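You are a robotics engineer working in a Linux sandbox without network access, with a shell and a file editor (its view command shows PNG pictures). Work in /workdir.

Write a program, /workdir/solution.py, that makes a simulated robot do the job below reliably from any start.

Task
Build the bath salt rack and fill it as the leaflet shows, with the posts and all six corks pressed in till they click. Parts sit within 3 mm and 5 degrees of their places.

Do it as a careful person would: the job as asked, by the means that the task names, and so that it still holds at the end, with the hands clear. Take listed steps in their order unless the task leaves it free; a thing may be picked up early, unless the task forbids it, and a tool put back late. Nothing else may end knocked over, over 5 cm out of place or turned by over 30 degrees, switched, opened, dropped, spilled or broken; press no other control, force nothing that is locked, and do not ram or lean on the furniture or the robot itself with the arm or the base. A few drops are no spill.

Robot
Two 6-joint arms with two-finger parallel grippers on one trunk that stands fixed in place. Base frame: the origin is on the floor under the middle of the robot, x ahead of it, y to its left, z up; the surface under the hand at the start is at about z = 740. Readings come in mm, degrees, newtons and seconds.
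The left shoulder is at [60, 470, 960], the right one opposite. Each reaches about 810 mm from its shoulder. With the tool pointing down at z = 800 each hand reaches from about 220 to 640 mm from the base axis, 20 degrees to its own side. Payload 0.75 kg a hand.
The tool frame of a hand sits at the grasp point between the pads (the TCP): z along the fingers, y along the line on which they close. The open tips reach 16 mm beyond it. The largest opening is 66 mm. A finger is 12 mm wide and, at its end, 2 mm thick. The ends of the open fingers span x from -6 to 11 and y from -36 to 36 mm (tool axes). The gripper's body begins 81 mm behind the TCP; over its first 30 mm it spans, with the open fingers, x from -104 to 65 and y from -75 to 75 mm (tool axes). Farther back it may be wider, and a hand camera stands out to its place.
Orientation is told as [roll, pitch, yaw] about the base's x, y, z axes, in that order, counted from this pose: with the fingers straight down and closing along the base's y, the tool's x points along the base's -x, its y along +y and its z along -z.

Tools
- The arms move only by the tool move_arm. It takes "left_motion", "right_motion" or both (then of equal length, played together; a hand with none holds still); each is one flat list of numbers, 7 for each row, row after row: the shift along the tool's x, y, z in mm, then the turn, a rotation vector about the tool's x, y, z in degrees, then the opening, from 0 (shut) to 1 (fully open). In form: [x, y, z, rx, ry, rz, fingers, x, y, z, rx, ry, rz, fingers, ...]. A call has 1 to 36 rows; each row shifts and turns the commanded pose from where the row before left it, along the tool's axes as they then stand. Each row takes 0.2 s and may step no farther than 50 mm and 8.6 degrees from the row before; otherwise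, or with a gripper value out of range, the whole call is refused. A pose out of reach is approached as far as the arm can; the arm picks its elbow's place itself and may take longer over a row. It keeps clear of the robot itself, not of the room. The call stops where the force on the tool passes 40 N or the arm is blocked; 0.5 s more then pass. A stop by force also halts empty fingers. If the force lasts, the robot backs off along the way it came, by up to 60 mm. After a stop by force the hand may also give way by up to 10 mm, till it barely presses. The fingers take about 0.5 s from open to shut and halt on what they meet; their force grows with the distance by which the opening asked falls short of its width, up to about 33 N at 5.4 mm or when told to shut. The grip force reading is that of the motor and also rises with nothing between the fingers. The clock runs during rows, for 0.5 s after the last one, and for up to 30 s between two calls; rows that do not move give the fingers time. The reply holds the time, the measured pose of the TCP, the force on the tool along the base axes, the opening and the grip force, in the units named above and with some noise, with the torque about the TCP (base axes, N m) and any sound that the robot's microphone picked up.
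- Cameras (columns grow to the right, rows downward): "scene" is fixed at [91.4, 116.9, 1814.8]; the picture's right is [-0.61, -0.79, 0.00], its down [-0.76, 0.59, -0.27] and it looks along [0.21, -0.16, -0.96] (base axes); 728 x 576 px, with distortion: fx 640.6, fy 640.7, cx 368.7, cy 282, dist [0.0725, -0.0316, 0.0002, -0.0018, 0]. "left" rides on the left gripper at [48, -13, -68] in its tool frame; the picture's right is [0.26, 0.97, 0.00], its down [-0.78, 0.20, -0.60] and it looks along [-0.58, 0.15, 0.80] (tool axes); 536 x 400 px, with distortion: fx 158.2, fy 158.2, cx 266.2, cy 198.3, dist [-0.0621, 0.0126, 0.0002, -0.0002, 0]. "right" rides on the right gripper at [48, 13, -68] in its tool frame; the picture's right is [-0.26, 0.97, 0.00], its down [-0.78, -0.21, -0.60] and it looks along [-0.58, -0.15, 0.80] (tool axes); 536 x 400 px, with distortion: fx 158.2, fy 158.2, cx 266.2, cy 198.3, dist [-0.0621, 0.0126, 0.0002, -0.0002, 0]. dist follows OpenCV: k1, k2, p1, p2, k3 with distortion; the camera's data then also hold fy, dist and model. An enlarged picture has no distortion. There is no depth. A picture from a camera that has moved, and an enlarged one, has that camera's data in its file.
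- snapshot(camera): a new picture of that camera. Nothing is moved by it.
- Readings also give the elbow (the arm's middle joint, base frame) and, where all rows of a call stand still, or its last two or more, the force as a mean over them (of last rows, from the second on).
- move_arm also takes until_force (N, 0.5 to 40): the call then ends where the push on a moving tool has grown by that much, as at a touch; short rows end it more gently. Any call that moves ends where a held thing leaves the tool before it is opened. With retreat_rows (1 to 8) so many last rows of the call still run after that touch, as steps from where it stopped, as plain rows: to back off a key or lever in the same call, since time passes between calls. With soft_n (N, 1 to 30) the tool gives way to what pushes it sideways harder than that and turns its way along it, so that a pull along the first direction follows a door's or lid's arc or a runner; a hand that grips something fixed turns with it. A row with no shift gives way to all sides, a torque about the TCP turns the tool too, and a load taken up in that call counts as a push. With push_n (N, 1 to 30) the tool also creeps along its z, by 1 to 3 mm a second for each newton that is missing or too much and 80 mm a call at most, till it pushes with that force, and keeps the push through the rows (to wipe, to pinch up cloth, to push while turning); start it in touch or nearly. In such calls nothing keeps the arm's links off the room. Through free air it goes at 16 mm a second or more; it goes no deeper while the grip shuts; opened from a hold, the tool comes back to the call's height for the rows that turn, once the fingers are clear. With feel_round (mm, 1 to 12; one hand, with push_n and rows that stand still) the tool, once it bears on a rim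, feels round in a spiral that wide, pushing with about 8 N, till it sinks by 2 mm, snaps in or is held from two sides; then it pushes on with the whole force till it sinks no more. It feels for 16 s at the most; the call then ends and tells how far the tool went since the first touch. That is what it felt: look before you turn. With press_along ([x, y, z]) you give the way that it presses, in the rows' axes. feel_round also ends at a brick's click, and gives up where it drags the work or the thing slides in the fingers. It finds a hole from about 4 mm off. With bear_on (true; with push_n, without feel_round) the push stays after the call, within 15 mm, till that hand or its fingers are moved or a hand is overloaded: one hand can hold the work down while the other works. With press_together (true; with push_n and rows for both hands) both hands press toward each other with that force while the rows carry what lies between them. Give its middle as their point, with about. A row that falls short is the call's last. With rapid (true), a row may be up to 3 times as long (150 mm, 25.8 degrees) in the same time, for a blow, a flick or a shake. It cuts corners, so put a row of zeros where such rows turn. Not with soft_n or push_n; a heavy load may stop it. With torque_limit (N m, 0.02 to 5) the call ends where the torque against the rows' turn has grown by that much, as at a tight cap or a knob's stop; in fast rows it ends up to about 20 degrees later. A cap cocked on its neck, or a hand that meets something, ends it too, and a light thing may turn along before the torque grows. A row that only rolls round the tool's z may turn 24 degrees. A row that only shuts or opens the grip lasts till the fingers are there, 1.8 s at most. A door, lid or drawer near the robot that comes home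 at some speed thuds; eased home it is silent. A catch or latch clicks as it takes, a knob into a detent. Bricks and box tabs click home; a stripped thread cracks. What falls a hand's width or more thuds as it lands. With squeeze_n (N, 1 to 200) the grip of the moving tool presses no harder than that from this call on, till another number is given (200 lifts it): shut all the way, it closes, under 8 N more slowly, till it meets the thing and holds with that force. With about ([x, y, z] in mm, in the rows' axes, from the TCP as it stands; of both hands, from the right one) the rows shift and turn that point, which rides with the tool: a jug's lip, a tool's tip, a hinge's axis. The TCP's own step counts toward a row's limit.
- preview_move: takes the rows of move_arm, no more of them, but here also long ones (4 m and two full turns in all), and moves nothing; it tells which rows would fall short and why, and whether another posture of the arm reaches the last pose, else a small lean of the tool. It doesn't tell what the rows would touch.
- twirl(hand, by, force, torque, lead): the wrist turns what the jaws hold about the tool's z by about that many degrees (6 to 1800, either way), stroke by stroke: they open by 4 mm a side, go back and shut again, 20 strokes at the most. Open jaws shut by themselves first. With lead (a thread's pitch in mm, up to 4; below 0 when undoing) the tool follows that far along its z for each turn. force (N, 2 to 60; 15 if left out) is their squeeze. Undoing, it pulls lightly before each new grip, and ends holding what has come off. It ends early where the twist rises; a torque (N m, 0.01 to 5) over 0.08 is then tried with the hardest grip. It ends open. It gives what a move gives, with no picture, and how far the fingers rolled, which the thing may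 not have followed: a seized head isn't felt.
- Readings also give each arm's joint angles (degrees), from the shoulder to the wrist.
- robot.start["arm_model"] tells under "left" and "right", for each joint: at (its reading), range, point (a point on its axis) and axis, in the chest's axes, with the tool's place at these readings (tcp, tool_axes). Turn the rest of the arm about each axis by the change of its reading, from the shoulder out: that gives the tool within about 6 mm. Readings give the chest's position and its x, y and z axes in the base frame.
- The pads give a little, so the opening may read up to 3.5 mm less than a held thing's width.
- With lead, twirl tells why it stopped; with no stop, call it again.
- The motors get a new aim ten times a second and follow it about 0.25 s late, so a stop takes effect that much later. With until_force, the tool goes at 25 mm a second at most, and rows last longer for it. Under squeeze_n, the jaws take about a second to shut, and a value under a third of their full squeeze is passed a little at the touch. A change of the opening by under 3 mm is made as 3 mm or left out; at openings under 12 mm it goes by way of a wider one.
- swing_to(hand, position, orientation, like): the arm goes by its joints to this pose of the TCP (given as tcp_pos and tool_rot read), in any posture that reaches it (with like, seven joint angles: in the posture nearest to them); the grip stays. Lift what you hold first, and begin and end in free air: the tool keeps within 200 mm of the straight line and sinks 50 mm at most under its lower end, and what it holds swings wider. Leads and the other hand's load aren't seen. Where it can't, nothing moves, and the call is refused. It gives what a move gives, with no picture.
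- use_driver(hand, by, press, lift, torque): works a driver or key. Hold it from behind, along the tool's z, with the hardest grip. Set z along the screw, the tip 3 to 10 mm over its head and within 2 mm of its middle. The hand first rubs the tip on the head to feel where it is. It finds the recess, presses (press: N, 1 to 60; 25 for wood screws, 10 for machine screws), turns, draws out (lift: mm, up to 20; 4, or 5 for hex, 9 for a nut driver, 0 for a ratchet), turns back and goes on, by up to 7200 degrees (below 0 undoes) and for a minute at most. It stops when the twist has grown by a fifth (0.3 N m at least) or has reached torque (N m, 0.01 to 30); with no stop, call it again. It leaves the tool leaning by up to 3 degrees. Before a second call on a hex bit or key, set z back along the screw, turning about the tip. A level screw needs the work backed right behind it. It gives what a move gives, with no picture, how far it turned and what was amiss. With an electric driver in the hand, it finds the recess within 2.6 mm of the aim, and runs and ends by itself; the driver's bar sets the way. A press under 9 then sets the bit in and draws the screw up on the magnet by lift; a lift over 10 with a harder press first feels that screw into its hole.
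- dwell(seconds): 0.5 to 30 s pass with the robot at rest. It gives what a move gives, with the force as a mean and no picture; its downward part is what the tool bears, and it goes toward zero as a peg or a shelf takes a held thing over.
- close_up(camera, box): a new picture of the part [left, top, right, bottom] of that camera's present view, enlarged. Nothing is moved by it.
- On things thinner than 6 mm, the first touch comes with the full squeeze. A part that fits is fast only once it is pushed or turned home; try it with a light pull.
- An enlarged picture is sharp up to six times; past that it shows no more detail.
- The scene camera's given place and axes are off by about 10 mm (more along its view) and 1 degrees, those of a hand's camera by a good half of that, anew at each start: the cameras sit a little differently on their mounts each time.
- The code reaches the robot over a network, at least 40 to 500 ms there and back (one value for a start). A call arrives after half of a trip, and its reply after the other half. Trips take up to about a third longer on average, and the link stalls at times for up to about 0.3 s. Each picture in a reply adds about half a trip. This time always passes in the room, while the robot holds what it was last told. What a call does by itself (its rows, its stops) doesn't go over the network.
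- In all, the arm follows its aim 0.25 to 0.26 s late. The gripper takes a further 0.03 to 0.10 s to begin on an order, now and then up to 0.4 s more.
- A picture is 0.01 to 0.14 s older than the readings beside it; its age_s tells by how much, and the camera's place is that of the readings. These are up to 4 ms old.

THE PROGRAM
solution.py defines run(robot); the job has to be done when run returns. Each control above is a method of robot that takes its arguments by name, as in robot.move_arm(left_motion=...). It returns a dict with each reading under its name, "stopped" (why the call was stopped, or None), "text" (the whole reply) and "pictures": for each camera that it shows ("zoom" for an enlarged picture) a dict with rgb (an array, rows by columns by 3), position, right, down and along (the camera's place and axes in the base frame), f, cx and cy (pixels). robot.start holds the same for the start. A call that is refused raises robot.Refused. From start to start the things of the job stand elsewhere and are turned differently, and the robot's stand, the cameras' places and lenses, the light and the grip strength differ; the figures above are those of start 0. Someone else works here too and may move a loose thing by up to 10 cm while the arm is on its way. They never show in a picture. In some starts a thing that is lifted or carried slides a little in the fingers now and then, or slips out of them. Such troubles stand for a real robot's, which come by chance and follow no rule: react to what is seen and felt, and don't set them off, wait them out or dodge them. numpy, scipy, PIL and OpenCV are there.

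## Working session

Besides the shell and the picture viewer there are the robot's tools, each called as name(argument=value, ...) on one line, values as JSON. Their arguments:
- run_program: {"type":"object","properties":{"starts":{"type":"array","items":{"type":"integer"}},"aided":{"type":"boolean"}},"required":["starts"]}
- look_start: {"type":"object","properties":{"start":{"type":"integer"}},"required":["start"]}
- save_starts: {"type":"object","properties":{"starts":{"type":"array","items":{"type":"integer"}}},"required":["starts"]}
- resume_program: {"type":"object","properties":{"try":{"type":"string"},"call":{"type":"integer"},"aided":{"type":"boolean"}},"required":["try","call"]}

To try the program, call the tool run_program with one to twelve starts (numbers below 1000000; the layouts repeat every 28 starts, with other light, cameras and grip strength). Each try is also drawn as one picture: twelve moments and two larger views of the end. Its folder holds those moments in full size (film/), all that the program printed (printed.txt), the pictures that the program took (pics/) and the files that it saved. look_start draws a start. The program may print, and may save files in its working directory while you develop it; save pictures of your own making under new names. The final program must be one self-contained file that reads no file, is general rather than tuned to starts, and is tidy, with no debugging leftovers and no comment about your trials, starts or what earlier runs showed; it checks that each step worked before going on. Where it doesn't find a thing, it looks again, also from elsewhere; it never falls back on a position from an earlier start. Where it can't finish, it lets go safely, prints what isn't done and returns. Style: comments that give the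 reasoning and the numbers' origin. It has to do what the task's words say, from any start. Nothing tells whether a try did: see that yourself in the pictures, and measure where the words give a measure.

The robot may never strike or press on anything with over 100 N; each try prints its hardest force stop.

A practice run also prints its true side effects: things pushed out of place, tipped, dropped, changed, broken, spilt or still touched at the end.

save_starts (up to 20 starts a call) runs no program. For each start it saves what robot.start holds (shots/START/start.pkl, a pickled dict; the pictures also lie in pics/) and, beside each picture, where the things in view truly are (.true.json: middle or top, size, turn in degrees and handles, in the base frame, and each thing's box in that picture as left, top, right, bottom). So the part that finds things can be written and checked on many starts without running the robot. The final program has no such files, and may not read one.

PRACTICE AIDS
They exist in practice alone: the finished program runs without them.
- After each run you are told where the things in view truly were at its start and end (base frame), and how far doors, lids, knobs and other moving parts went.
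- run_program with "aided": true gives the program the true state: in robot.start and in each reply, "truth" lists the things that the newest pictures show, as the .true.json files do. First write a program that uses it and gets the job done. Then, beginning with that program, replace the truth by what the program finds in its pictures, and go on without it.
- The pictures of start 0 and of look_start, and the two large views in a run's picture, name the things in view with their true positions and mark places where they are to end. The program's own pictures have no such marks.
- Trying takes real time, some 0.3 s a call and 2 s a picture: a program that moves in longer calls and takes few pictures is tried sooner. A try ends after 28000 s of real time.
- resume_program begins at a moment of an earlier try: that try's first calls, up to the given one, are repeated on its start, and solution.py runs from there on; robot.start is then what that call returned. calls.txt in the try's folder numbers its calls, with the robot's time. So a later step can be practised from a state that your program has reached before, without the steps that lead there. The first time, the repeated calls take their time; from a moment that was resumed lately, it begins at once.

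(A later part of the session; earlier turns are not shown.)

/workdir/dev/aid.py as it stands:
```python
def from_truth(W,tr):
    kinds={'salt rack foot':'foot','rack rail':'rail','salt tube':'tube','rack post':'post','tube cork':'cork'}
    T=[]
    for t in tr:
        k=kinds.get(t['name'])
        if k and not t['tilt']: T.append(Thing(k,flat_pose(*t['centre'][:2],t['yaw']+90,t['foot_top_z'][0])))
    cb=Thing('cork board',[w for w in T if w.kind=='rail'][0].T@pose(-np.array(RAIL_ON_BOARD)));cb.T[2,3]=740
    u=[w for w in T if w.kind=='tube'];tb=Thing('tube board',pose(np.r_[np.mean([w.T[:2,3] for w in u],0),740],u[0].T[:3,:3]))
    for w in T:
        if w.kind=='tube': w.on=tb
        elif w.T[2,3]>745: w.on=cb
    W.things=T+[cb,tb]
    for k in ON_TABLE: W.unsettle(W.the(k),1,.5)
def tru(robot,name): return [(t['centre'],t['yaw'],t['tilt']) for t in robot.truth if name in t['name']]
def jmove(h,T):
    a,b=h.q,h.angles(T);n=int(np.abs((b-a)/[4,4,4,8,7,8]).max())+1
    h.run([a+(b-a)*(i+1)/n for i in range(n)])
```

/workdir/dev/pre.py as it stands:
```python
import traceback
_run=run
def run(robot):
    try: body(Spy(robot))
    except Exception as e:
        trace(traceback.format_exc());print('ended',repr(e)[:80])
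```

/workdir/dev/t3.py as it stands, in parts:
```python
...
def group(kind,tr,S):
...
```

View /tmp/m.png

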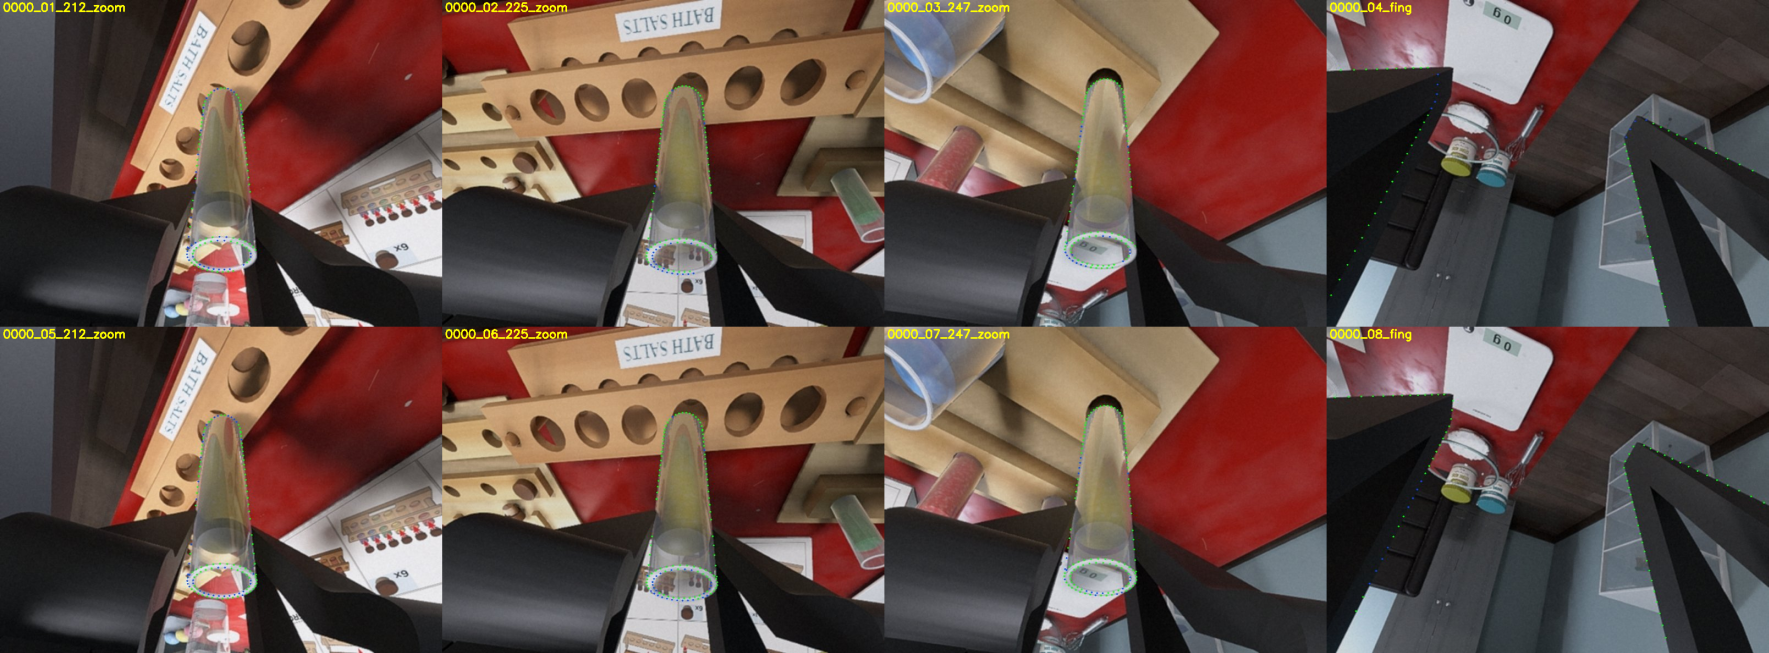

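```bash
cd /workdir; cat mk.sh; sed -n 75,243p src/50_hand.py; cat > solution.py <<'EOF'
def run(robot):
    s=robot.start
    print({k:s[k] for k in ('time','right_tcp_pos','right_tool_rot','right_ft_force','right_gripper_width','right_gripper_force')})
    r=robot.close_up(camera='right',box=[150,40,420,242])
    for t in r.get('truth',[]):
        if 'post' in str(t.get('name')) or 'foot' in str(t.get('name')): print({k:v for k,v in t.items() if k not in('box',)})
EOF
```

```text
#!/bin/bash
# mk.sh EXPERIMENT : library + debugging + experiment -> solution.py
cat src/[1-8]*.py dev/debug.py dev/aid.py dev/pre.py exp/$1.py > solution.py; python3 -m py_compile solution.py
        return self.MOST_STRETCH - self.link.stretch(self._as_built(T))

    def drawn_in(self, T):
        """T, moved toward the shoulder if it is out of reach."""
        wrist = apply(T, -self.link.hand * Z)
        return shifted(T, unit(wrist - self.link.shoulder) * min(0, self.spare_reach(T) - 4))

    def awkwardness(self, T):
        """0 for an easy posture; infinite out of reach, near a joint's end, or with the wrist straight."""
        spare = self.spare_reach(T)
        if not 0 < spare < 370:
            return np.inf
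        q = self.angles(T)
        leeway = np.minimum(q - self.link.limits[:, 0], self.link.limits[:, 1] - q)
        if np.any(leeway < (10, 4, 10, 10, 10, 10)) or q[4] < 16:
            return np.inf
        # A nearly straight arm is hard to aim in height.
        return (max(0, 12 - spare) / 8 + max(0, 40 - spare) / 45 + max(0, 10 - leeway[1]) / 6
                + max(0, 35 - q[4]) / 10 + max(0, abs(q[3]) - 45) / 60 + max(0, abs(q[5]) - 100) / 100)

    # ---- moving

    def _play(self, commands):
        """Sends commanded poses, one a row, and raises Trouble if the arm stops early."""
        rows, last = [], self.command
        for T in commands:
            step = inverse(last) @ T
            shift, spin = step[:3, 3], turn_of(step)
            n = int(max(norm(shift) / 48, norm(spin) / 8.3)) + 1
            rows += [[*(turn(-spin * i / n) @ shift / n), *(spin / n), self.opening / FULL_OPENING] for i in range(n)]
            last = T
        self.command, sent = last, self.command
        for first in range(0, len(rows), 36):
            flat = [float(v) for row in rows[first:first + 36] for v in row]
            try:
                reply = self.robot.move_arm(**{self.side + '_motion': flat})
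            except self.robot.Refused as refusal:
                self.command = sent
                raise Trouble(f'the {self.side} arm refused: {refusal}')
            for row in rows[first:first + 36]:
                sent = sent @ pose(row[:3], turn(row[3:6]))
            self._read(reply)
            self.heard += ' '.join(line for line in reply['text'].splitlines() if line.startswith('heard'))
            if reply['stopped'] or 'commanded pose is now' in reply['text']:
                self.command = self.reading.copy()
                raise Trouble(f"the {self.side} arm stopped: {reply['stopped'] or 'a row fell short'}")
            if 'out of reach' in reply['text']:
                self._anchor(reply)
                raise Trouble(f'the {self.side} arm fell short')

    def _anchor(self, reply):
        """After a row has fallen short nothing tells where the command stands, so it is set to the reading."""
        self.command = self.reading.copy()
        try:
            self._read(self.robot.swing_to(hand=self.side, position=reply[self.side + '_tcp_pos'],
                                           orientation=reply[self.side + '_tool_rot'],
                                           like=reply[self.side + '_joint angles']))
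        except self.robot.Refused:
            self.command = self.link.forward(self.q + self.sag(self.q))

    # The next two were measured by coming to a dozen postures from both sides.  Only the shoulder's
    # figures change much: they grow with the lever of the gripper's weight.

    def _lever(self, q):
        return norm((apply(self.link.forward(q), -110 * Z) - self.link.shoulder)[:2])

    def friction(self, q):
        """The degrees by which each joint trails its aim."""
        return np.array([0.12, 0.05 + 0.0015 * self._lever(q), 0.35, 0.2, 0.2, 0.15])

    def sag(self, q):
        """The degrees by which each joint must be aimed off to come to rest at q."""
        return np.array([0, 0.95 - 0.0029 * self._lever(q), -0.15, 0.4, -0.15, -0.2]) + self.trim

    def give(self, q, point, force):
        """The degrees by which each joint must be aimed off to bear with a force (N) at a point of the tool.

        Aiming the tool straight on instead would push sideways too, since the arm is softer some ways.
        """
        return self.link.jacobian(q, apply(self.link.forward(q), point))[:3].T @ force / self.STIFFNESS

    def aim(self, aims):
        """Plays joint aims, one set a row, with the sag on top."""
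        self._play([self.link.forward(q + self.sag(q)) for q in aims])

    def _leads(self, path):
        """For each row, what friction takes from each joint, going by the way that it last moved."""
        last, way, leads = self.q, np.zeros(6), []
        for q in path:
            moves = np.abs(q - last) > 0.08
            way, last = np.where(moves, np.sign(q - last), way), np.where(moves, q, last)
            leads.append(way * self.friction(q))
        return np.array(leads)

    def run(self, path, free=True):
        """Follows joint angles, one set a row.  In free air the miss at the end goes into the trim."""
        aims = list(path + self._leads(path))
        # At the end the lead is taken back, so that nothing creeps while a picture is taken.
        self.aim(aims + [aims[-1]] * 2 + [path[-1]])
        if free:
            self.trim += 0.4 * np.clip(path[-1] - self.q, -1, 1)

    def line(self, start, end, speed):
        """The joint angles of a straight way, at that many mm a second."""
        step = difference(end, start)
        n = int(max(norm(step[:3]), 3 * norm(step[3:])) / (0.2 * speed)) + 1
        return [self.angles(nudged(start, step * (i + 1) / n)) for i in range(n)]

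    def swing(self, start, end):
        """The joint angles of a way that is straight for the joints, and eased at both ends."""
        a, b = self.angles(start), self.angles(end)
        n = int(np.max(np.abs(b - a) / self.PACE) * np.pi / 2) + 2
        return [a + (b - a) * (1 - np.cos(np.pi * (i + 1) / n)) / 2 for i in range(n)]

    def glide(self, T, speed=50.0, free=True):
        self.run(self.line(self.T, T, speed), free)

    def tremble(self, q):
        """Stays at q with a dying tremor that breaks the joints' friction, so that none sticks short."""
        self.aim([q + size * self.friction(q) for size in np.linspace(2.0, 0.8, 8) * (-1) ** np.arange(8)] + [q])

    def settle(self, T, points, within=1.5):
        """Goes to T and corrects until the points (tool frame) are that near their aims."""
        trim = self.trim.copy()
        if norm(difference(T, self.T)[:3]) > 4:
            self.glide(T)
        q, held_up = self.angles(T), 0
        for i in range(5):
            miss = apply(T, points) - apply(self.T, points)
            trace('    settle', miss.ravel(), difference(T, self.T)[3:], self.trim)
            if np.linalg.norm(miss * (1, 1, 0.7), axis=-1).max() < within:
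                return
            # Friction may hold the hand up to a centimetre too high once, but not time after time.
            high = -np.min(miss[..., 2])
            held_up = (held_up + high) * (high > 3.5)
            if i and held_up > 24:
                self.trim = trim
                self.relax()
                raise Trouble(f'the {self.side} hand rests on something')
            self.tremble(q)
            self.trim += 0.5 * np.clip(q - self.q, -1, 1)
        trace('    settle', (apply(T, points) - apply(self.T, points)).ravel(), 'gave up')

    def stroke(self, poses, point, forces):
        """Goes through poses, one a row, while a point of the tool bears with a force (N) for each."""
        path = [self.angles(T) for T in poses]
        self.aim([q + lead + self.give(q, point, force) for q, lead, force in zip(path, self._leads(path), forces)])

    def bear(self, T, point, force):
        """Stays at T and lets the push of a point of the tool grow to that force (N), straight down."""
        q = self.angles(T)
        give = self.give(q, point, -force * Z)
        now = self.link.angles(self.command) - self.sag(q)
        goal = q + give + np.clip(give, -self.friction(q), self.friction(q))
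        self.aim([now + (goal - now) * share for share in (0.35, 0.7, 1, 1)])

    def relax(self):
        """Takes the load off the joints where they stand."""
        self.aim([self.q] * 2)

    def rise(self, by, speed=50.0):
        self.glide(self.drawn_in(shifted(self.T, by * Z)), speed, free=False)

    def open_to(self, opening):
        self.opening = float(np.clip(opening, 0, FULL_OPENING))
        self._play([self.command] * 3)

    # ---- looking
```

resume_program(try="044_start198", call=105, aided=true)

```text
start 198: the program ran to its end; ended at 219 s after 1 calls; force stops 0; side effects: salt post0 is still touched; picture: runs/045_start198/film.png
truly, at the start (base frame, mm): salt rack foot middle [366.0, -118.0, 750.0], turned -91.0 degrees; rack rail middle [437.0, -405.0, 764.0], turned -90.0 degrees; salt tube middle [399.0, 169.0, 802.0], turned -92.0 degrees; salt tube middle [306.0, 93.0, 802.0], turned -92.0 degrees; salt tube middle [312.0, 253.0, 802.0], turned -92.0 degrees; salt tube middle [396.0, 89.0, 802.0], turned -92.0 degrees; salt tube middle [309.0, 173.0, 802.0], turned -92.0 degrees; salt tube middle [402.0, 249.0, 802.0], turned -92.0 degrees; rack post middle [300.0, -495.0, 792.0], turned -90.0 degrees; rack post middle [360.0, -495.0, 792.0], turned -90.0 degrees; tube cork middle [290.0, -255.0, 752.0], turned 39.0 degrees; tube cork middle [257.0, -342.0, 752.0], turned 125.0 degrees; tube cork middle [300.0, -425.0, 762.0], turned -90.0 degrees; tube cork middle [360.0, -305.0, 762.0], turned -90.0 degrees; tube cork middle [404.0, -355.0, 760.0], turned -92.0 degrees; tube cork middle [259.0, -471.0, 752.0], turned -40.0 degrees
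truly, at the end (base frame, mm): salt rack foot middle [281.0, -107.0, 750.0], turned -90.0 degrees; rack rail middle [437.0, -405.0, 764.0], turned -90.0 degrees; salt tube middle [399.0, 169.0, 802.0], turned -92.0 degrees; salt tube middle [306.0, 93.0, 802.0], turned -92.0 degrees; salt tube middle [312.0, 253.0, 802.0], turned -92.0 degrees; salt tube middle [396.0, 89.0, 802.0], turned -92.0 degrees; salt tube middle [309.0, 173.0, 802.0], turned -92.0 degrees; salt tube middle [402.0, 249.0, 802.0], turned -92.0 degrees; rack post middle [278.0, 6.0, 800.0], turned -16.0 degrees; rack post middle [360.0, -495.0, 792.0], turned -90.0 degrees; tube cork middle [301.0, -602.0, 752.0], turned -68.0 degrees; tube cork middle [257.0, -342.0, 752.0], turned 125.0 degrees; tube cork middle [300.0, -425.0, 762.0], turned -90.0 degrees; tube cork middle [360.0, -305.0, 762.0], turned -90.0 degrees; tube cork middle [404.0, -355.0, 760.0], turned -92.0 degrees; tube cork middle [259.0, -471.0, 752.0], turned -40.0 degrees
{'time': 219.3, 'right_tcp_pos': [274.1, 3.3, 811.6], 'right_tool_rot': [16.1, -19.1, -22.0], 'right_ft_force': [0.0, 0.4, 9.9], 'right_gripper_width': 14.3, 'right_gripper_force': 33.4}
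{'name': 'salt rack foot', 'centre': [281.0, -107.0, 750.0], 'size': [262.0, 76.0, 20.0], 'yaw': -90.0, 'tilt': 0, 'foot_top_z': [740.0, 760.0]}
{'name': 'rack post', 'centre': [278.0, 6.0, 800.0], 'size': [16.0, 16.0, 84.0], 'yaw': -16.0, 'tilt': 14, 'foot_top_z': [757.0, 843.0]}
{'name': 'rack post', 'centre': [360.0, -495.0, 792.0], 'size': [16.0, 16.0, 84.0], 'yaw': -90.0, 'tilt': 0, 'foot_top_z': [750.0, 834.0]}
```

resume_program(try="044_start198", call=106, aided=true)

```text
start 198: the program ran to its end; ended at 223 s after 1 calls; force stops 0; side effects: salt post0 is still touched; picture: runs/046_start198/film.png
truly, at the start (base frame, mm): salt rack foot middle [366.0, -118.0, 750.0], turned -91.0 degrees; rack rail middle [437.0, -405.0, 764.0], turned -90.0 degrees; salt tube middle [399.0, 169.0, 802.0], turned -92.0 degrees; salt tube middle [306.0, 93.0, 802.0], turned -92.0 degrees; salt tube middle [312.0, 253.0, 802.0], turned -92.0 degrees; salt tube middle [396.0, 89.0, 802.0], turned -92.0 degrees; salt tube middle [309.0, 173.0, 802.0], turned -92.0 degrees; salt tube middle [402.0, 249.0, 802.0], turned -92.0 degrees; rack post middle [300.0, -495.0, 792.0], turned -90.0 degrees; rack post middle [360.0, -495.0, 792.0], turned -90.0 degrees; tube cork middle [290.0, -255.0, 752.0], turned 39.0 degrees; tube cork middle [257.0, -342.0, 752.0], turned 125.0 degrees; tube cork middle [300.0, -425.0, 762.0], turned -90.0 degrees; tube cork middle [360.0, -305.0, 762.0], turned -90.0 degrees; tube cork middle [404.0, -355.0, 760.0], turned -92.0 degrees; tube cork middle [259.0, -471.0, 752.0], turned -40.0 degrees
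truly, at the end (base frame, mm): salt rack foot middle [280.0, -107.0, 750.0], turned -90.0 degrees; rack rail middle [437.0, -405.0, 764.0], turned -90.0 degrees; salt tube middle [399.0, 169.0, 802.0], turned -92.0 degrees; salt tube middle [306.0, 93.0, 802.0], turned -92.0 degrees; salt tube middle [312.0, 253.0, 802.0], turned -92.0 degrees; salt tube middle [396.0, 89.0, 802.0], turned -92.0 degrees; salt tube middle [309.0, 173.0, 802.0], turned -92.0 degrees; salt tube middle [402.0, 249.0, 802.0], turned -92.0 degrees; rack post middle [276.0, 3.0, 799.0], turned -16.0 degrees; rack post middle [360.0, -495.0, 792.0], turned -90.0 degrees; tube cork middle [301.0, -602.0, 752.0], turned -68.0 degrees; tube cork middle [257.0, -342.0, 752.0], turned 125.0 degrees; tube cork middle [300.0, -425.0, 762.0], turned -90.0 degrees; tube cork middle [360.0, -305.0, 762.0], turned -90.0 degrees; tube cork middle [404.0, -355.0, 760.0], turned -92.0 degrees; tube cork middle [259.0, -471.0, 752.0], turned -40.0 degrees
{'time': 222.7, 'right_tcp_pos': [271.8, -0.3, 810.8], 'right_tool_rot': [15.9, -19.2, -22.1], 'right_ft_force': [2.9, 6.1, -3.8], 'right_gripper_width': 14.3, 'right_gripper_force': 33.4}
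{'name': 'salt rack foot', 'centre': [280.0, -107.0, 750.0], 'size': [262.0, 76.0, 20.0], 'yaw': -90.0, 'tilt': 0, 'foot_top_z': [740.0, 760.0]}
{'name': 'rack post', 'centre': [276.0, 3.0, 799.0], 'size': [16.0, 16.0, 84.0], 'yaw': -16.0, 'tilt': 15, 'foot_top_z': [756.0, 842.0]}
{'name': 'rack post', 'centre': [360.0, -495.0, 792.0], 'size': [16.0, 16.0, 84.0], 'yaw': -90.0, 'tilt': 0, 'foot_top_z': [750.0, 834.0]}
```

resume_program(try="044_start198", call=111, aided=true)

```text
start 198: the program ran to its end; ended at 234 s after 1 calls; force stops 0; side effects: salt post0 is still touched; picture: runs/047_start198/film.png
truly, at the start (base frame, mm): salt rack foot middle [366.0, -118.0, 750.0], turned -91.0 degrees; rack rail middle [437.0, -405.0, 764.0], turned -90.0 degrees; salt tube middle [399.0, 169.0, 802.0], turned -92.0 degrees; salt tube middle [306.0, 93.0, 802.0], turned -92.0 degrees; salt tube middle [312.0, 253.0, 802.0], turned -92.0 degrees; salt tube middle [396.0, 89.0, 802.0], turned -92.0 degrees; salt tube middle [309.0, 173.0, 802.0], turned -92.0 degrees; salt tube middle [402.0, 249.0, 802.0], turned -92.0 degrees; rack post middle [300.0, -495.0, 792.0], turned -90.0 degrees; rack post middle [360.0, -495.0, 792.0], turned -90.0 degrees; tube cork middle [290.0, -255.0, 752.0], turned 39.0 degrees; tube cork middle [257.0, -342.0, 752.0], turned 125.0 degrees; tube cork middle [300.0, -425.0, 762.0], turned -90.0 degrees; tube cork middle [360.0, -305.0, 762.0], turned -90.0 degrees; tube cork middle [404.0, -355.0, 760.0], turned -92.0 degrees; tube cork middle [259.0, -471.0, 752.0], turned -40.0 degrees
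truly, at the end (base frame, mm): salt rack foot middle [280.0, -109.0, 750.0], turned -90.0 degrees; rack rail middle [437.0, -405.0, 764.0], turned -90.0 degrees; salt tube middle [399.0, 169.0, 802.0], turned -92.0 degrees; salt tube middle [306.0, 93.0, 802.0], turned -92.0 degrees; salt tube middle [312.0, 253.0, 802.0], turned -92.0 degrees; salt tube middle [396.0, 89.0, 802.0], turned -92.0 degrees; salt tube middle [309.0, 173.0, 802.0], turned -92.0 degrees; salt tube middle [402.0, 249.0, 802.0], turned -92.0 degrees; rack post middle [274.0, 3.0, 799.0], turned -24.0 degrees; rack post middle [360.0, -495.0, 792.0], turned -90.0 degrees; tube cork middle [301.0, -602.0, 752.0], turned -68.0 degrees; tube cork middle [257.0, -342.0, 752.0], turned 125.0 degrees; tube cork middle [300.0, -425.0, 762.0], turned -90.0 degrees; tube cork middle [360.0, -305.0, 762.0], turned -90.0 degrees; tube cork middle [404.0, -355.0, 760.0], turned -92.0 degrees; tube cork middle [259.0, -471.0, 752.0], turned -40.0 degrees
{'time': 233.8, 'right_tcp_pos': [270.2, 0.6, 810.5], 'right_tool_rot': [15.8, -19.4, -21.9], 'right_ft_force': [2.5, 6.3, -1.4], 'right_gripper_width': 14.3, 'right_gripper_force': 33.4}
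{'name': 'salt rack foot', 'centre': [280.0, -109.0, 750.0], 'size': [262.0, 76.0, 20.0], 'yaw': -90.0, 'tilt': 0, 'foot_top_z': [740.0, 759.0]}
{'name': 'rack post', 'centre': [274.0, 3.0, 799.0], 'size': [16.0, 16.0, 84.0], 'yaw': -24.0, 'tilt': 24, 'foot_top_z': [756.0, 842.0]}
{'name': 'rack post', 'centre': [360.0, -495.0, 792.0], 'size': [16.0, 16.0, 84.0], 'yaw': -90.0, 'tilt': 0, 'foot_top_z': [750.0, 834.0]}
```

resume_program(try="044_start198", call=118, aided=true)

```text
start 198: the program ran to its end; ended at 249 s after 1 calls; force stops 0; side effects: salt post0 is still touched; picture: runs/048_start198/film.png
truly, at the start (base frame, mm): salt rack foot middle [366.0, -118.0, 750.0], turned -91.0 degrees; rack rail middle [437.0, -405.0, 764.0], turned -90.0 degrees; salt tube middle [399.0, 169.0, 802.0], turned -92.0 degrees; salt tube middle [306.0, 93.0, 802.0], turned -92.0 degrees; salt tube middle [312.0, 253.0, 802.0], turned -92.0 degrees; salt tube middle [396.0, 89.0, 802.0], turned -92.0 degrees; salt tube middle [309.0, 173.0, 802.0], turned -92.0 degrees; salt tube middle [402.0, 249.0, 802.0], turned -92.0 degrees; rack post middle [300.0, -495.0, 792.0], turned -90.0 degrees; rack post middle [360.0, -495.0, 792.0], turned -90.0 degrees; tube cork middle [290.0, -255.0, 752.0], turned 39.0 degrees; tube cork middle [257.0, -342.0, 752.0], turned 125.0 degrees; tube cork middle [300.0, -425.0, 762.0], turned -90.0 degrees; tube cork middle [360.0, -305.0, 762.0], turned -90.0 degrees; tube cork middle [404.0, -355.0, 760.0], turned -92.0 degrees; tube cork middle [259.0, -471.0, 752.0], turned -40.0 degrees
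truly, at the end (base frame, mm): salt rack foot middle [280.0, -109.0, 750.0], turned -90.0 degrees; rack rail middle [437.0, -405.0, 764.0], turned -90.0 degrees; salt tube middle [399.0, 169.0, 802.0], turned -92.0 degrees; salt tube middle [306.0, 93.0, 802.0], turned -92.0 degrees; salt tube middle [312.0, 253.0, 802.0], turned -92.0 degrees; salt tube middle [396.0, 89.0, 802.0], turned -92.0 degrees; salt tube middle [309.0, 173.0, 802.0], turned -92.0 degrees; salt tube middle [402.0, 249.0, 802.0], turned -92.0 degrees; rack post middle [278.0, 5.0, 799.0], turned -25.0 degrees; rack post middle [360.0, -495.0, 792.0], turned -90.0 degrees; tube cork middle [301.0, -602.0, 752.0], turned -68.0 degrees; tube cork middle [257.0, -342.0, 752.0], turned 125.0 degrees; tube cork middle [300.0, -425.0, 762.0], turned -90.0 degrees; tube cork middle [360.0, -305.0, 762.0], turned -90.0 degrees; tube cork middle [404.0, -355.0, 760.0], turned -92.0 degrees; tube cork middle [259.0, -471.0, 752.0], turned -40.0 degrees
{'time': 248.7, 'right_tcp_pos': [274.0, 2.7, 810.1], 'right_tool_rot': [15.8, -19.1, -21.9], 'right_ft_force': [-0.5, 1.0, 9.2], 'right_gripper_width': 14.3, 'right_gripper_force': 33.4}
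{'name': 'salt rack foot', 'centre': [280.0, -109.0, 750.0], 'size': [262.0, 76.0, 20.0], 'yaw': -90.0, 'tilt': 0, 'foot_top_z': [740.0, 760.0]}
{'name': 'rack post', 'centre': [278.0, 5.0, 799.0], 'size': [16.0, 16.0, 84.0], 'yaw': -25.0, 'tilt': 24, 'foot_top_z': [756.0, 842.0]}
{'name': 'rack post', 'centre': [360.0, -495.0, 792.0], 'size': [16.0, 16.0, 84.0], 'yaw': -90.0, 'tilt': 0, 'foot_top_z': [750.0, 834.0]}
```

resume_program(try="044_start198", call=119, aided=true)

```text
start 198: the program ran to its end; ended at 252 s after 1 calls; force stops 0; side effects: salt post0 is still touched; picture: runs/049_start198/film.png
truly, at the start (base frame, mm): salt rack foot middle [366.0, -118.0, 750.0], turned -91.0 degrees; rack rail middle [437.0, -405.0, 764.0], turned -90.0 degrees; salt tube middle [399.0, 169.0, 802.0], turned -92.0 degrees; salt tube middle [306.0, 93.0, 802.0], turned -92.0 degrees; salt tube middle [312.0, 253.0, 802.0], turned -92.0 degrees; salt tube middle [396.0, 89.0, 802.0], turned -92.0 degrees; salt tube middle [309.0, 173.0, 802.0], turned -92.0 degrees; salt tube middle [402.0, 249.0, 802.0], turned -92.0 degrees; rack post middle [300.0, -495.0, 792.0], turned -90.0 degrees; rack post middle [360.0, -495.0, 792.0], turned -90.0 degrees; tube cork middle [290.0, -255.0, 752.0], turned 39.0 degrees; tube cork middle [257.0, -342.0, 752.0], turned 125.0 degrees; tube cork middle [300.0, -425.0, 762.0], turned -90.0 degrees; tube cork middle [360.0, -305.0, 762.0], turned -90.0 degrees; tube cork middle [404.0, -355.0, 760.0], turned -92.0 degrees; tube cork middle [259.0, -471.0, 752.0], turned -40.0 degrees
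truly, at the end (base frame, mm): salt rack foot middle [280.0, -109.0, 750.0], turned -90.0 degrees; rack rail middle [437.0, -405.0, 764.0], turned -90.0 degrees; salt tube middle [399.0, 169.0, 802.0], turned -92.0 degrees; salt tube middle [306.0, 93.0, 802.0], turned -92.0 degrees; salt tube middle [312.0, 253.0, 802.0], turned -92.0 degrees; salt tube middle [396.0, 89.0, 802.0], turned -92.0 degrees; salt tube middle [309.0, 173.0, 802.0], turned -92.0 degrees; salt tube middle [402.0, 249.0, 802.0], turned -92.0 degrees; rack post middle [279.0, 0.0, 797.0], turned -36.0 degrees; rack post middle [360.0, -495.0, 792.0], turned -90.0 degrees; tube cork middle [301.0, -602.0, 752.0], turned -68.0 degrees; tube cork middle [257.0, -342.0, 752.0], turned 125.0 degrees; tube cork middle [300.0, -425.0, 762.0], turned -90.0 degrees; tube cork middle [360.0, -305.0, 762.0], turned -90.0 degrees; tube cork middle [404.0, -355.0, 760.0], turned -92.0 degrees; tube cork middle [259.0, -471.0, 752.0], turned -40.0 degrees
{'time': 252.1, 'right_tcp_pos': [275.6, -3.0, 807.7], 'right_tool_rot': [15.3, -19.0, -22.1], 'right_ft_force': [2.9, 8.5, -4.1], 'right_gripper_width': 14.3, 'right_gripper_force': 33.4}
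{'name': 'salt rack foot', 'centre': [280.0, -109.0, 750.0], 'size': [262.0, 76.0, 20.0], 'yaw': -90.0, 'tilt': 0, 'foot_top_z': [740.0, 759.0]}
{'name': 'rack post', 'centre': [279.0, 0.0, 797.0], 'size': [16.0, 16.0, 84.0], 'yaw': -36.0, 'tilt': 34, 'foot_top_z': [755.0, 838.0]}
{'name': 'rack post', 'centre': [360.0, -495.0, 792.0], 'size': [16.0, 16.0, 84.0], 'yaw': -90.0, 'tilt': 0, 'foot_top_z': [750.0, 834.0]}
```

```bash
cd /workdir; ./mk.sh full; cat > dev/t53.py <<'EOF'
import glob,re,sys
kind=sys.argv[1]
for f in sorted(sum([glob.glob(f'/workdir/runs/{r}_*/log.txt') for r in sys.argv[2:]],[])):
    cur=[];roll=None
    def flush():
        global cur
        if cur: print(f.split('/')[3][:3],f.split('/')[3][9:].ljust(4),'roll',roll0,' '.join(cur))
        cur=[]
    for l in open(f):
        m=re.search(r' travel \w+ \[.*?\] \S+ \(.*?\) \d+ \[(.*?)\]',l)
        if m: flush();q=[float(v) for v in m.group(1).split()];roll0=roll='%4d'%(q[5]+q[3]*0.5)
        m=re.search(r'enter (\w+) (\d+) (\d) (\d) (\w+) (\S+) (\S+) (\S+)',l)
        if m and m.group(1)==kind:
            if m.group(5)=='peck': cur.append('|%s%s'%(m.group(3),m.group(4)))
            cur.append('%s(%.1f,%.1f,%.1f)'%({'peck':'','rock':'r','right':'R','bear':'b'}[m.group(5)],*map(float,m.groups()[5:])))
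    flush()
EOF
python3 dev/t53.py post 036 037 038 042 044 | cut -c1-250; sed -n 8,22p src/20_shapes.py
```

```text
036 104  roll   -5 |00 (2.6,-0.1,0.4) r(-0.8,-0.9,-1.7) |01 (0.7,1.0,-0.2) r(-2.8,-2.2,-3.1) R(-5.5,-1.6,-9.4)
036 104  roll  -43 |00 (2.6,1.2,-0.2) r(-1.2,0.1,-2.1) R(-4.6,0.2,-7.9)
036 105  roll   -2 |00 (2.4,0.1,-1.1) r(-4.7,-1.0,-6.0) R(-5.7,-0.7,-9.8)
036 105  roll  -47 |00 (2.3,-0.3,-0.1) r(-1.3,-0.5,-2.1) R(-3.1,-0.1,-7.6)
036 107  roll  -17 |00 (0.5,-0.0,-3.2) R(-1.8,-0.6,-6.8)
036 107  roll   83 |00 (-0.7,0.1,-3.5) R(-2.9,1.2,-6.3)
036 108  roll   -5 |00 (-1.1,0.5,-6.3) R(-2.8,0.8,-10.5)
036 108  roll  -63 |00 (1.7,0.9,-0.9) r(-2.1,-1.7,-3.0) R(-5.9,-1.2,-7.0)
036 109  roll    4 |00 (0.2,-0.1,-1.1) r(-4.8,-1.4,-4.3) R(-7.2,-0.1,-10.0) |01 (1.9,2.6,-0.2) r(-3.8,2.8,-5.0) R(-6.5,4.6,-10.4) |02 (2.3,-1.6,-0.2) r(-1.6,-0.5,-2.5) R(-5.5,0.7,-10.5)
036 109  roll  -58 |00 (-0.8,0.9,-4.3) R(-3.3,0.2,-6.0)
036 110  roll   -3 |00 (-0.2,0.4,-4.8) R(-2.4,-0.1,-9.4)
036 110  roll   65 |00 (2.4,-0.1,0.6) r(-2.0,-0.0,-0.7) |01 (2.1,1.7,0.9) r(-3.0,1.0,-1.0) |02 (1.0,-1.9,1.1) r(-1.1,-3.1,0.5) |10 (2.6,1.1,0.2) r(-1.7,-0.8,-1.2) |11 (2.9,-0.7,0.4) r(-0.1,-0.6,-0.9) |12 (-1.4,-0.2,-3.4) R(-3.7,1.6,-6.8)
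036 111  roll    1 |00 (-0.6,0.2,-5.3) R(-2.9,0.8,-9.7)
036 111  roll  -54 |00 (2.0,-0.3,-0.4) r(-2.2,-2.3,-2.3) R(-4.9,-1.7,-6.2)
036 120  roll   -1 |00 (1.4,-1.5,0.8) r(-3.4,-2.5,-4.3) R(-4.9,-1.8,-9.5)
036 120  roll  -51 |00 (2.4,-0.1,-0.3) r(-1.4,0.3,-1.2) |01 (0.8,0.4,-0.2) r(-0.3,0.5,-0.9) |02 (1.9,-1.0,0.1) r(-0.6,-1.6,-0.6) |10 (0.2,0.1,-1.9) r(-2.6,-1.3,-2.0) R(-3.4,-0.5,-3.4) |11 (2.9,-0.1,-2.1) r(1.8,-0.1,-1.7) |12 (-0.1,-0.9,-2.1) r(-2.9,-
036 121  roll    2 |00 (-0.1,0.5,-6.8) R(-1.2,0.2,-9.9)
036 121  roll  -41 |00 (2.8,0.3,-0.2) r(-2.2,-2.0,-4.0) R(-4.0,-1.8,-8.7)
036 125  roll  -21 |00 (2.4,0.0,0.4) r(-2.7,-3.8,-3.5) R(-5.2,-3.3,-8.6)
036 125  roll  -79 |00 (0.4,0.8,-4.1) R(-2.2,0.7,-8.0)
036 130  roll  -12 |00 (-0.8,-0.6,-5.2) R(-3.3,-0.8,-9.8)
036 130  roll  -53 |00 (2.8,-1.0,-0.1) r(-1.9,-1.1,-2.3) R(-4.4,-0.3,-7.2)
036 131  roll  -10 |00 (1.8,-0.2,-0.2) r(-2.5,-2.0,-3.1) R(-6.0,-1.4,-9.3)
036 131  roll  -70 |00 (2.6,-0.9,0.2) r(-0.6,-2.5,-2.2) R(-2.7,-1.2,-5.7)
037 142  roll   87 |00 (0.2,0.2,-3.8) R(-4.1,2.3,-9.1)
037 142  roll   89 |00 (3.1,-1.7,0.3) r(-1.8,-0.9,-0.6) |01 (2.1,0.9,0.4) r(-0.1,0.8,-0.5) |02 (0.3,-0.3,-1.0) r(-2.1,-0.8,-1.5) |10 (-0.1,0.9,-3.7) R(-2.9,2.0,-6.9)
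037 143  roll   17 |00 (-0.1,0.3,-4.3) R(-2.5,1.6,-9.4)
037 143  roll  -81 |00 (2.1,-1.0,-0.1) r(-2.1,-1.4,-3.1) R(-3.6,-2.2,-6.8)
037 145  roll   60 |00 (1.3,-1.9,0.1) r(-1.6,0.6,-2.3) R(-5.0,1.8,-10.0)
037 145  roll  -81 |00 (3.8,-0.4,-0.3) r(-1.2,-2.6,-1.7) |01 (0.2,1.4,-0.7) r(-0.4,-1.2,-1.2) |02 (1.0,-2.8,-1.5) r(0.6,-4.2,-1.2) |10 (-0.3,0.4,-2.8) r(-1.9,-0.0,-2.7) R(-3.7,-0.2,-6.5)
037 148  roll   -1 |00 (-0.2,-0.1,-4.6) R(-2.9,-0.2,-9.4)
037 148  roll  -51 |00 (0.7,-0.6,-3.0) r(-2.7,-1.3,-3.5) R(-5.0,-0.9,-8.0)
037 150  roll   -1 |00 (1.0,1.4,-0.3) r(-4.6,-1.4,-2.9) R(-5.8,-0.5,-10.1)
037 150  roll  -60 |00 (0.2,-0.2,-3.3) R(-2.6,0.1,-7.2)
037 152  roll  -15 |00 (1.6,0.4,-0.6) r(-4.4,-0.9,-6.2) R(-5.2,-0.2,-10.3)
037 152  roll  -37 |00 (-0.5,-0.3,-3.9) R(-3.2,0.1,-8.9)
037 155  roll   15 |00 (-0.0,-0.1,-4.4) R(-3.3,0.4,-9.4)
037 155  roll   77 |00 (0.2,-0.8,-3.9) R(-2.7,0.6,-8.0)
037 156  roll   62 |00 (2.3,0.3,-0.3) r(-0.4,0.7,-1.4) |01 (0.6,1.5,-0.5) r(-2.0,0.1,-2.4) R(-4.3,2.1,-9.6)
037 156  roll   76 |00 (2.1,0.3,-0.6) r(-1.2,-0.7,-1.2) |01 (0.9,0.1,-0.6) r(-0.5,-0.1,-0.7) |02 (0.5,-0.4,-0.7) r(-1.2,-0.1,-1.0) |10 (1.0,0.5,-0.1) r(-2.9,-0.7,-1.8) R(-3.7,0.4,-7.4)
037 157  roll    0 |00 (-0.7,-0.2,-5.6) R(-3.1,0.4,-9.5)
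037 157  roll  -35 |00 (-0.0,1.0,-3.4) R(-3.8,0.7,-7.2)
037 162  roll    1 |00 (1.2,0.6,-0.2) r(-2.8,-2.0,-2.8) R(-5.1,-1.1,-9.6)
037 162  roll  -56 |00 (0.9,-0.6,-0.2) r(-1.7,-2.0,-2.0) R(-4.2,-1.6,-7.2)
037 164  roll   -3 |00 (-0.8,0.2,-5.9) R(-3.2,0.2,-10.1)
037 164  roll  -61 |00 (2.1,-1.3,0.1) r(-0.6,-0.9,-2.2) R(-2.6,-0.3,-6.2)
037 165  roll    2 |00 (-2.2,0.6,-6.3) R(-3.9,0.6,-10.6)
037 165  roll  -60 |00 (-0.2,0.4,-3.1) R(-3.8,-0.0,-6.6)
038 0    roll    3 |00 (1.4,-0.6,-0.6) r(-2.2,-3.3,-2.7) R(-4.4,-3.0,-9.7)
038 0    roll  -64 |00 (1.4,-0.2,-2.6) r(-2.1,-1.2,-2.6) R(-4.8,-1.0,-8.0)
038 1    roll  -13 |00 (2.3,-0.1,-0.2) r(0.4,0.9,-0.9) |01 (2.1,2.5,-0.1) r(0.2,0.7,-1.0) |02 (1.3,-1.3,0.5) r(-3.9,-2.2,-3.8) R(-7.1,-1.2,-9.8) |10 (-0.9,-0.2,-3.2) R(-3.7,-0.2,-8.1)
038 1    roll   82 |00 (1.5,-0.3,-0.5) r(-1.8,-0.1,-2.2) R(-4.7,0.6,-6.9)
038 11   roll    1 |00 (0.8,-0.4,-1.3) r(-2.9,-2.3,-5.4) R(-5.2,-1.9,-9.7)
038 11   roll   74 |00 (2.5,0.2,-0.0) r(-1.8,-0.9,-2.1) R(-5.5,1.8,-8.4)
038 14   roll   24 |00 (0.6,0.4,-4.3) R(-2.3,1.0,-9.6)
038 14   roll   82 |00 (2.0,-0.5,1.4) r(-0.2,0.2,0.5) |01 (1.4,2.4,0.4) r(-2.5,0.1,-1.7) |02 (1.8,-1.6,0.4) r(0.3,-1.5,-0.3) |10 (-0.3,0.6,-3.5) R(-2.3,3.5,-7.3)
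038 18   roll   -5 |00 (0.3,-1.0,-4.9) R(-3.0,-1.0,-10.6)
038 18   roll  -40 |00 (0.7,0.1,-5.2) R(-2.0,0.1,-10.6)
038 4    roll    1 |00 (-1.0,-0.2,-5.4) R(-2.5,0.3,-10.3)
038 4    roll   67 |00 (-0.3,-0.1,-3.1) R(-2.5,0.3,-7.2)
038 6    roll   -8 |00 (3.1,-0.1,0.4) r(-1.2,-2.0,-2.0) R(-3.1,-1.3,-8.6)
038 6    roll  -80 |00 (3.0,0.0,0.7) r(-0.1,-2.1,-0.8) |01 (1.8,-0.2,-0.0) r(-1.2,-1.5,-1.7) |02 (1.5,-2.3,-1.2) r(-1.4,-5.5,-2.5) R(-3.1,-6.2,-2.4) |10 (-0.9,0.2,-3.1) R(-3.4,-0.2,-5.9)
038 7    roll    1 |00 (1.4,-0.7,-0.2) r(-3.1,-1.2,-3.7) R(-5.3,-0.5,-9.6)
038 7    roll   77 |00 (0.2,-0.1,-3.9) R(-3.0,1.2,-8.1)
042 109  roll    4 |00 (-0.1,-0.5,-6.3) R(-2.0,-0.1,-10.6)
042 109  roll  -58 |00 (1.0,-0.3,-0.1) r(-3.4,0.5,-3.7) R(-5.9,0.7,-8.3)
042 120  roll    0 |00 (-1.3,0.8,-5.5) R(-2.7,0.9,-9.2)
042 120  roll  -51 |00 (2.9,-1.7,0.4) r(-0.8,-2.2,-0.0) |01 (0.8,1.4,-0.3) r(-1.8,-0.2,-2.2) R(-3.9,0.4,-7.5)
042 176  roll    0 |00 (-0.1,-0.7,-4.2) R(-3.2,-0.1,-10.0)
042 176  roll  -50 |00 (0.7,-0.4,-2.9) r(-1.3,-0.7,-2.4) R(-3.3,-0.4,-7.3)
044 198  roll   86 |00 (2.5,0.0,-0.0) r(-2.0,0.3,-0.7) |01 (1.1,0.8,0.2) r(-2.0,1.9,-1.0) |02 (1.4,-0.2,-1.4) r(-3.6,-4.4,-4.0) R(-6.9,1.1,-6.3)
POST_Y = (120.0, -120.0)
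PITCH = 36.0
TUBE_Y = (90.0, 54.0, 18.0, -18.0, -54.0, -90.0)     # left to right, seen from the label (at -x)
# The leaflet's order of the salts, with each one's place on the colour wheel.
HUES = {'red': 0, 'orange': 30, 'yellow': 55, 'green': 115, 'blue': 205, 'purple': 275}
TUBE_HOLE_R, PEG_HOLE_R, CORK_HOLE_R = 12.75, 4.45, 9.55
POST_R, PEG_R, POST_LOW, POST_HIGH, POST_LENGTH = 8.0, 4.0, 11.0, 66.0, 84.0
TUBE_R, TUBE_LENGTH, SALT_LEVEL = 12.0, 110.0, 91.0
CORK_R, PLUG_R, PLUG_LENGTH, CORK_LENGTH = 13.0, 9.2, 11.0, 24.0
PLATE = 7.0                                     # thickness of both boards
CORK_STRIP_TOP, TUBE_STRIP_TOP, RAIL_REST = 21.0, 33.0, 19.3
CORK_HOLES = [(x, y) for x in (-70.0, -10.0) for y in (100.0, 40.0, -20.0)]
POST_HOLES = [(-70.0, -90.0), (-10.0, -90.0)]
RAIL_ON_BOARD = (67.0, 0.0, RAIL_REST)
TUBE_HOLES = [(x, y) for x in (-45.0, 45.0) for y in (80.0, 0.0, -80.0)]
```

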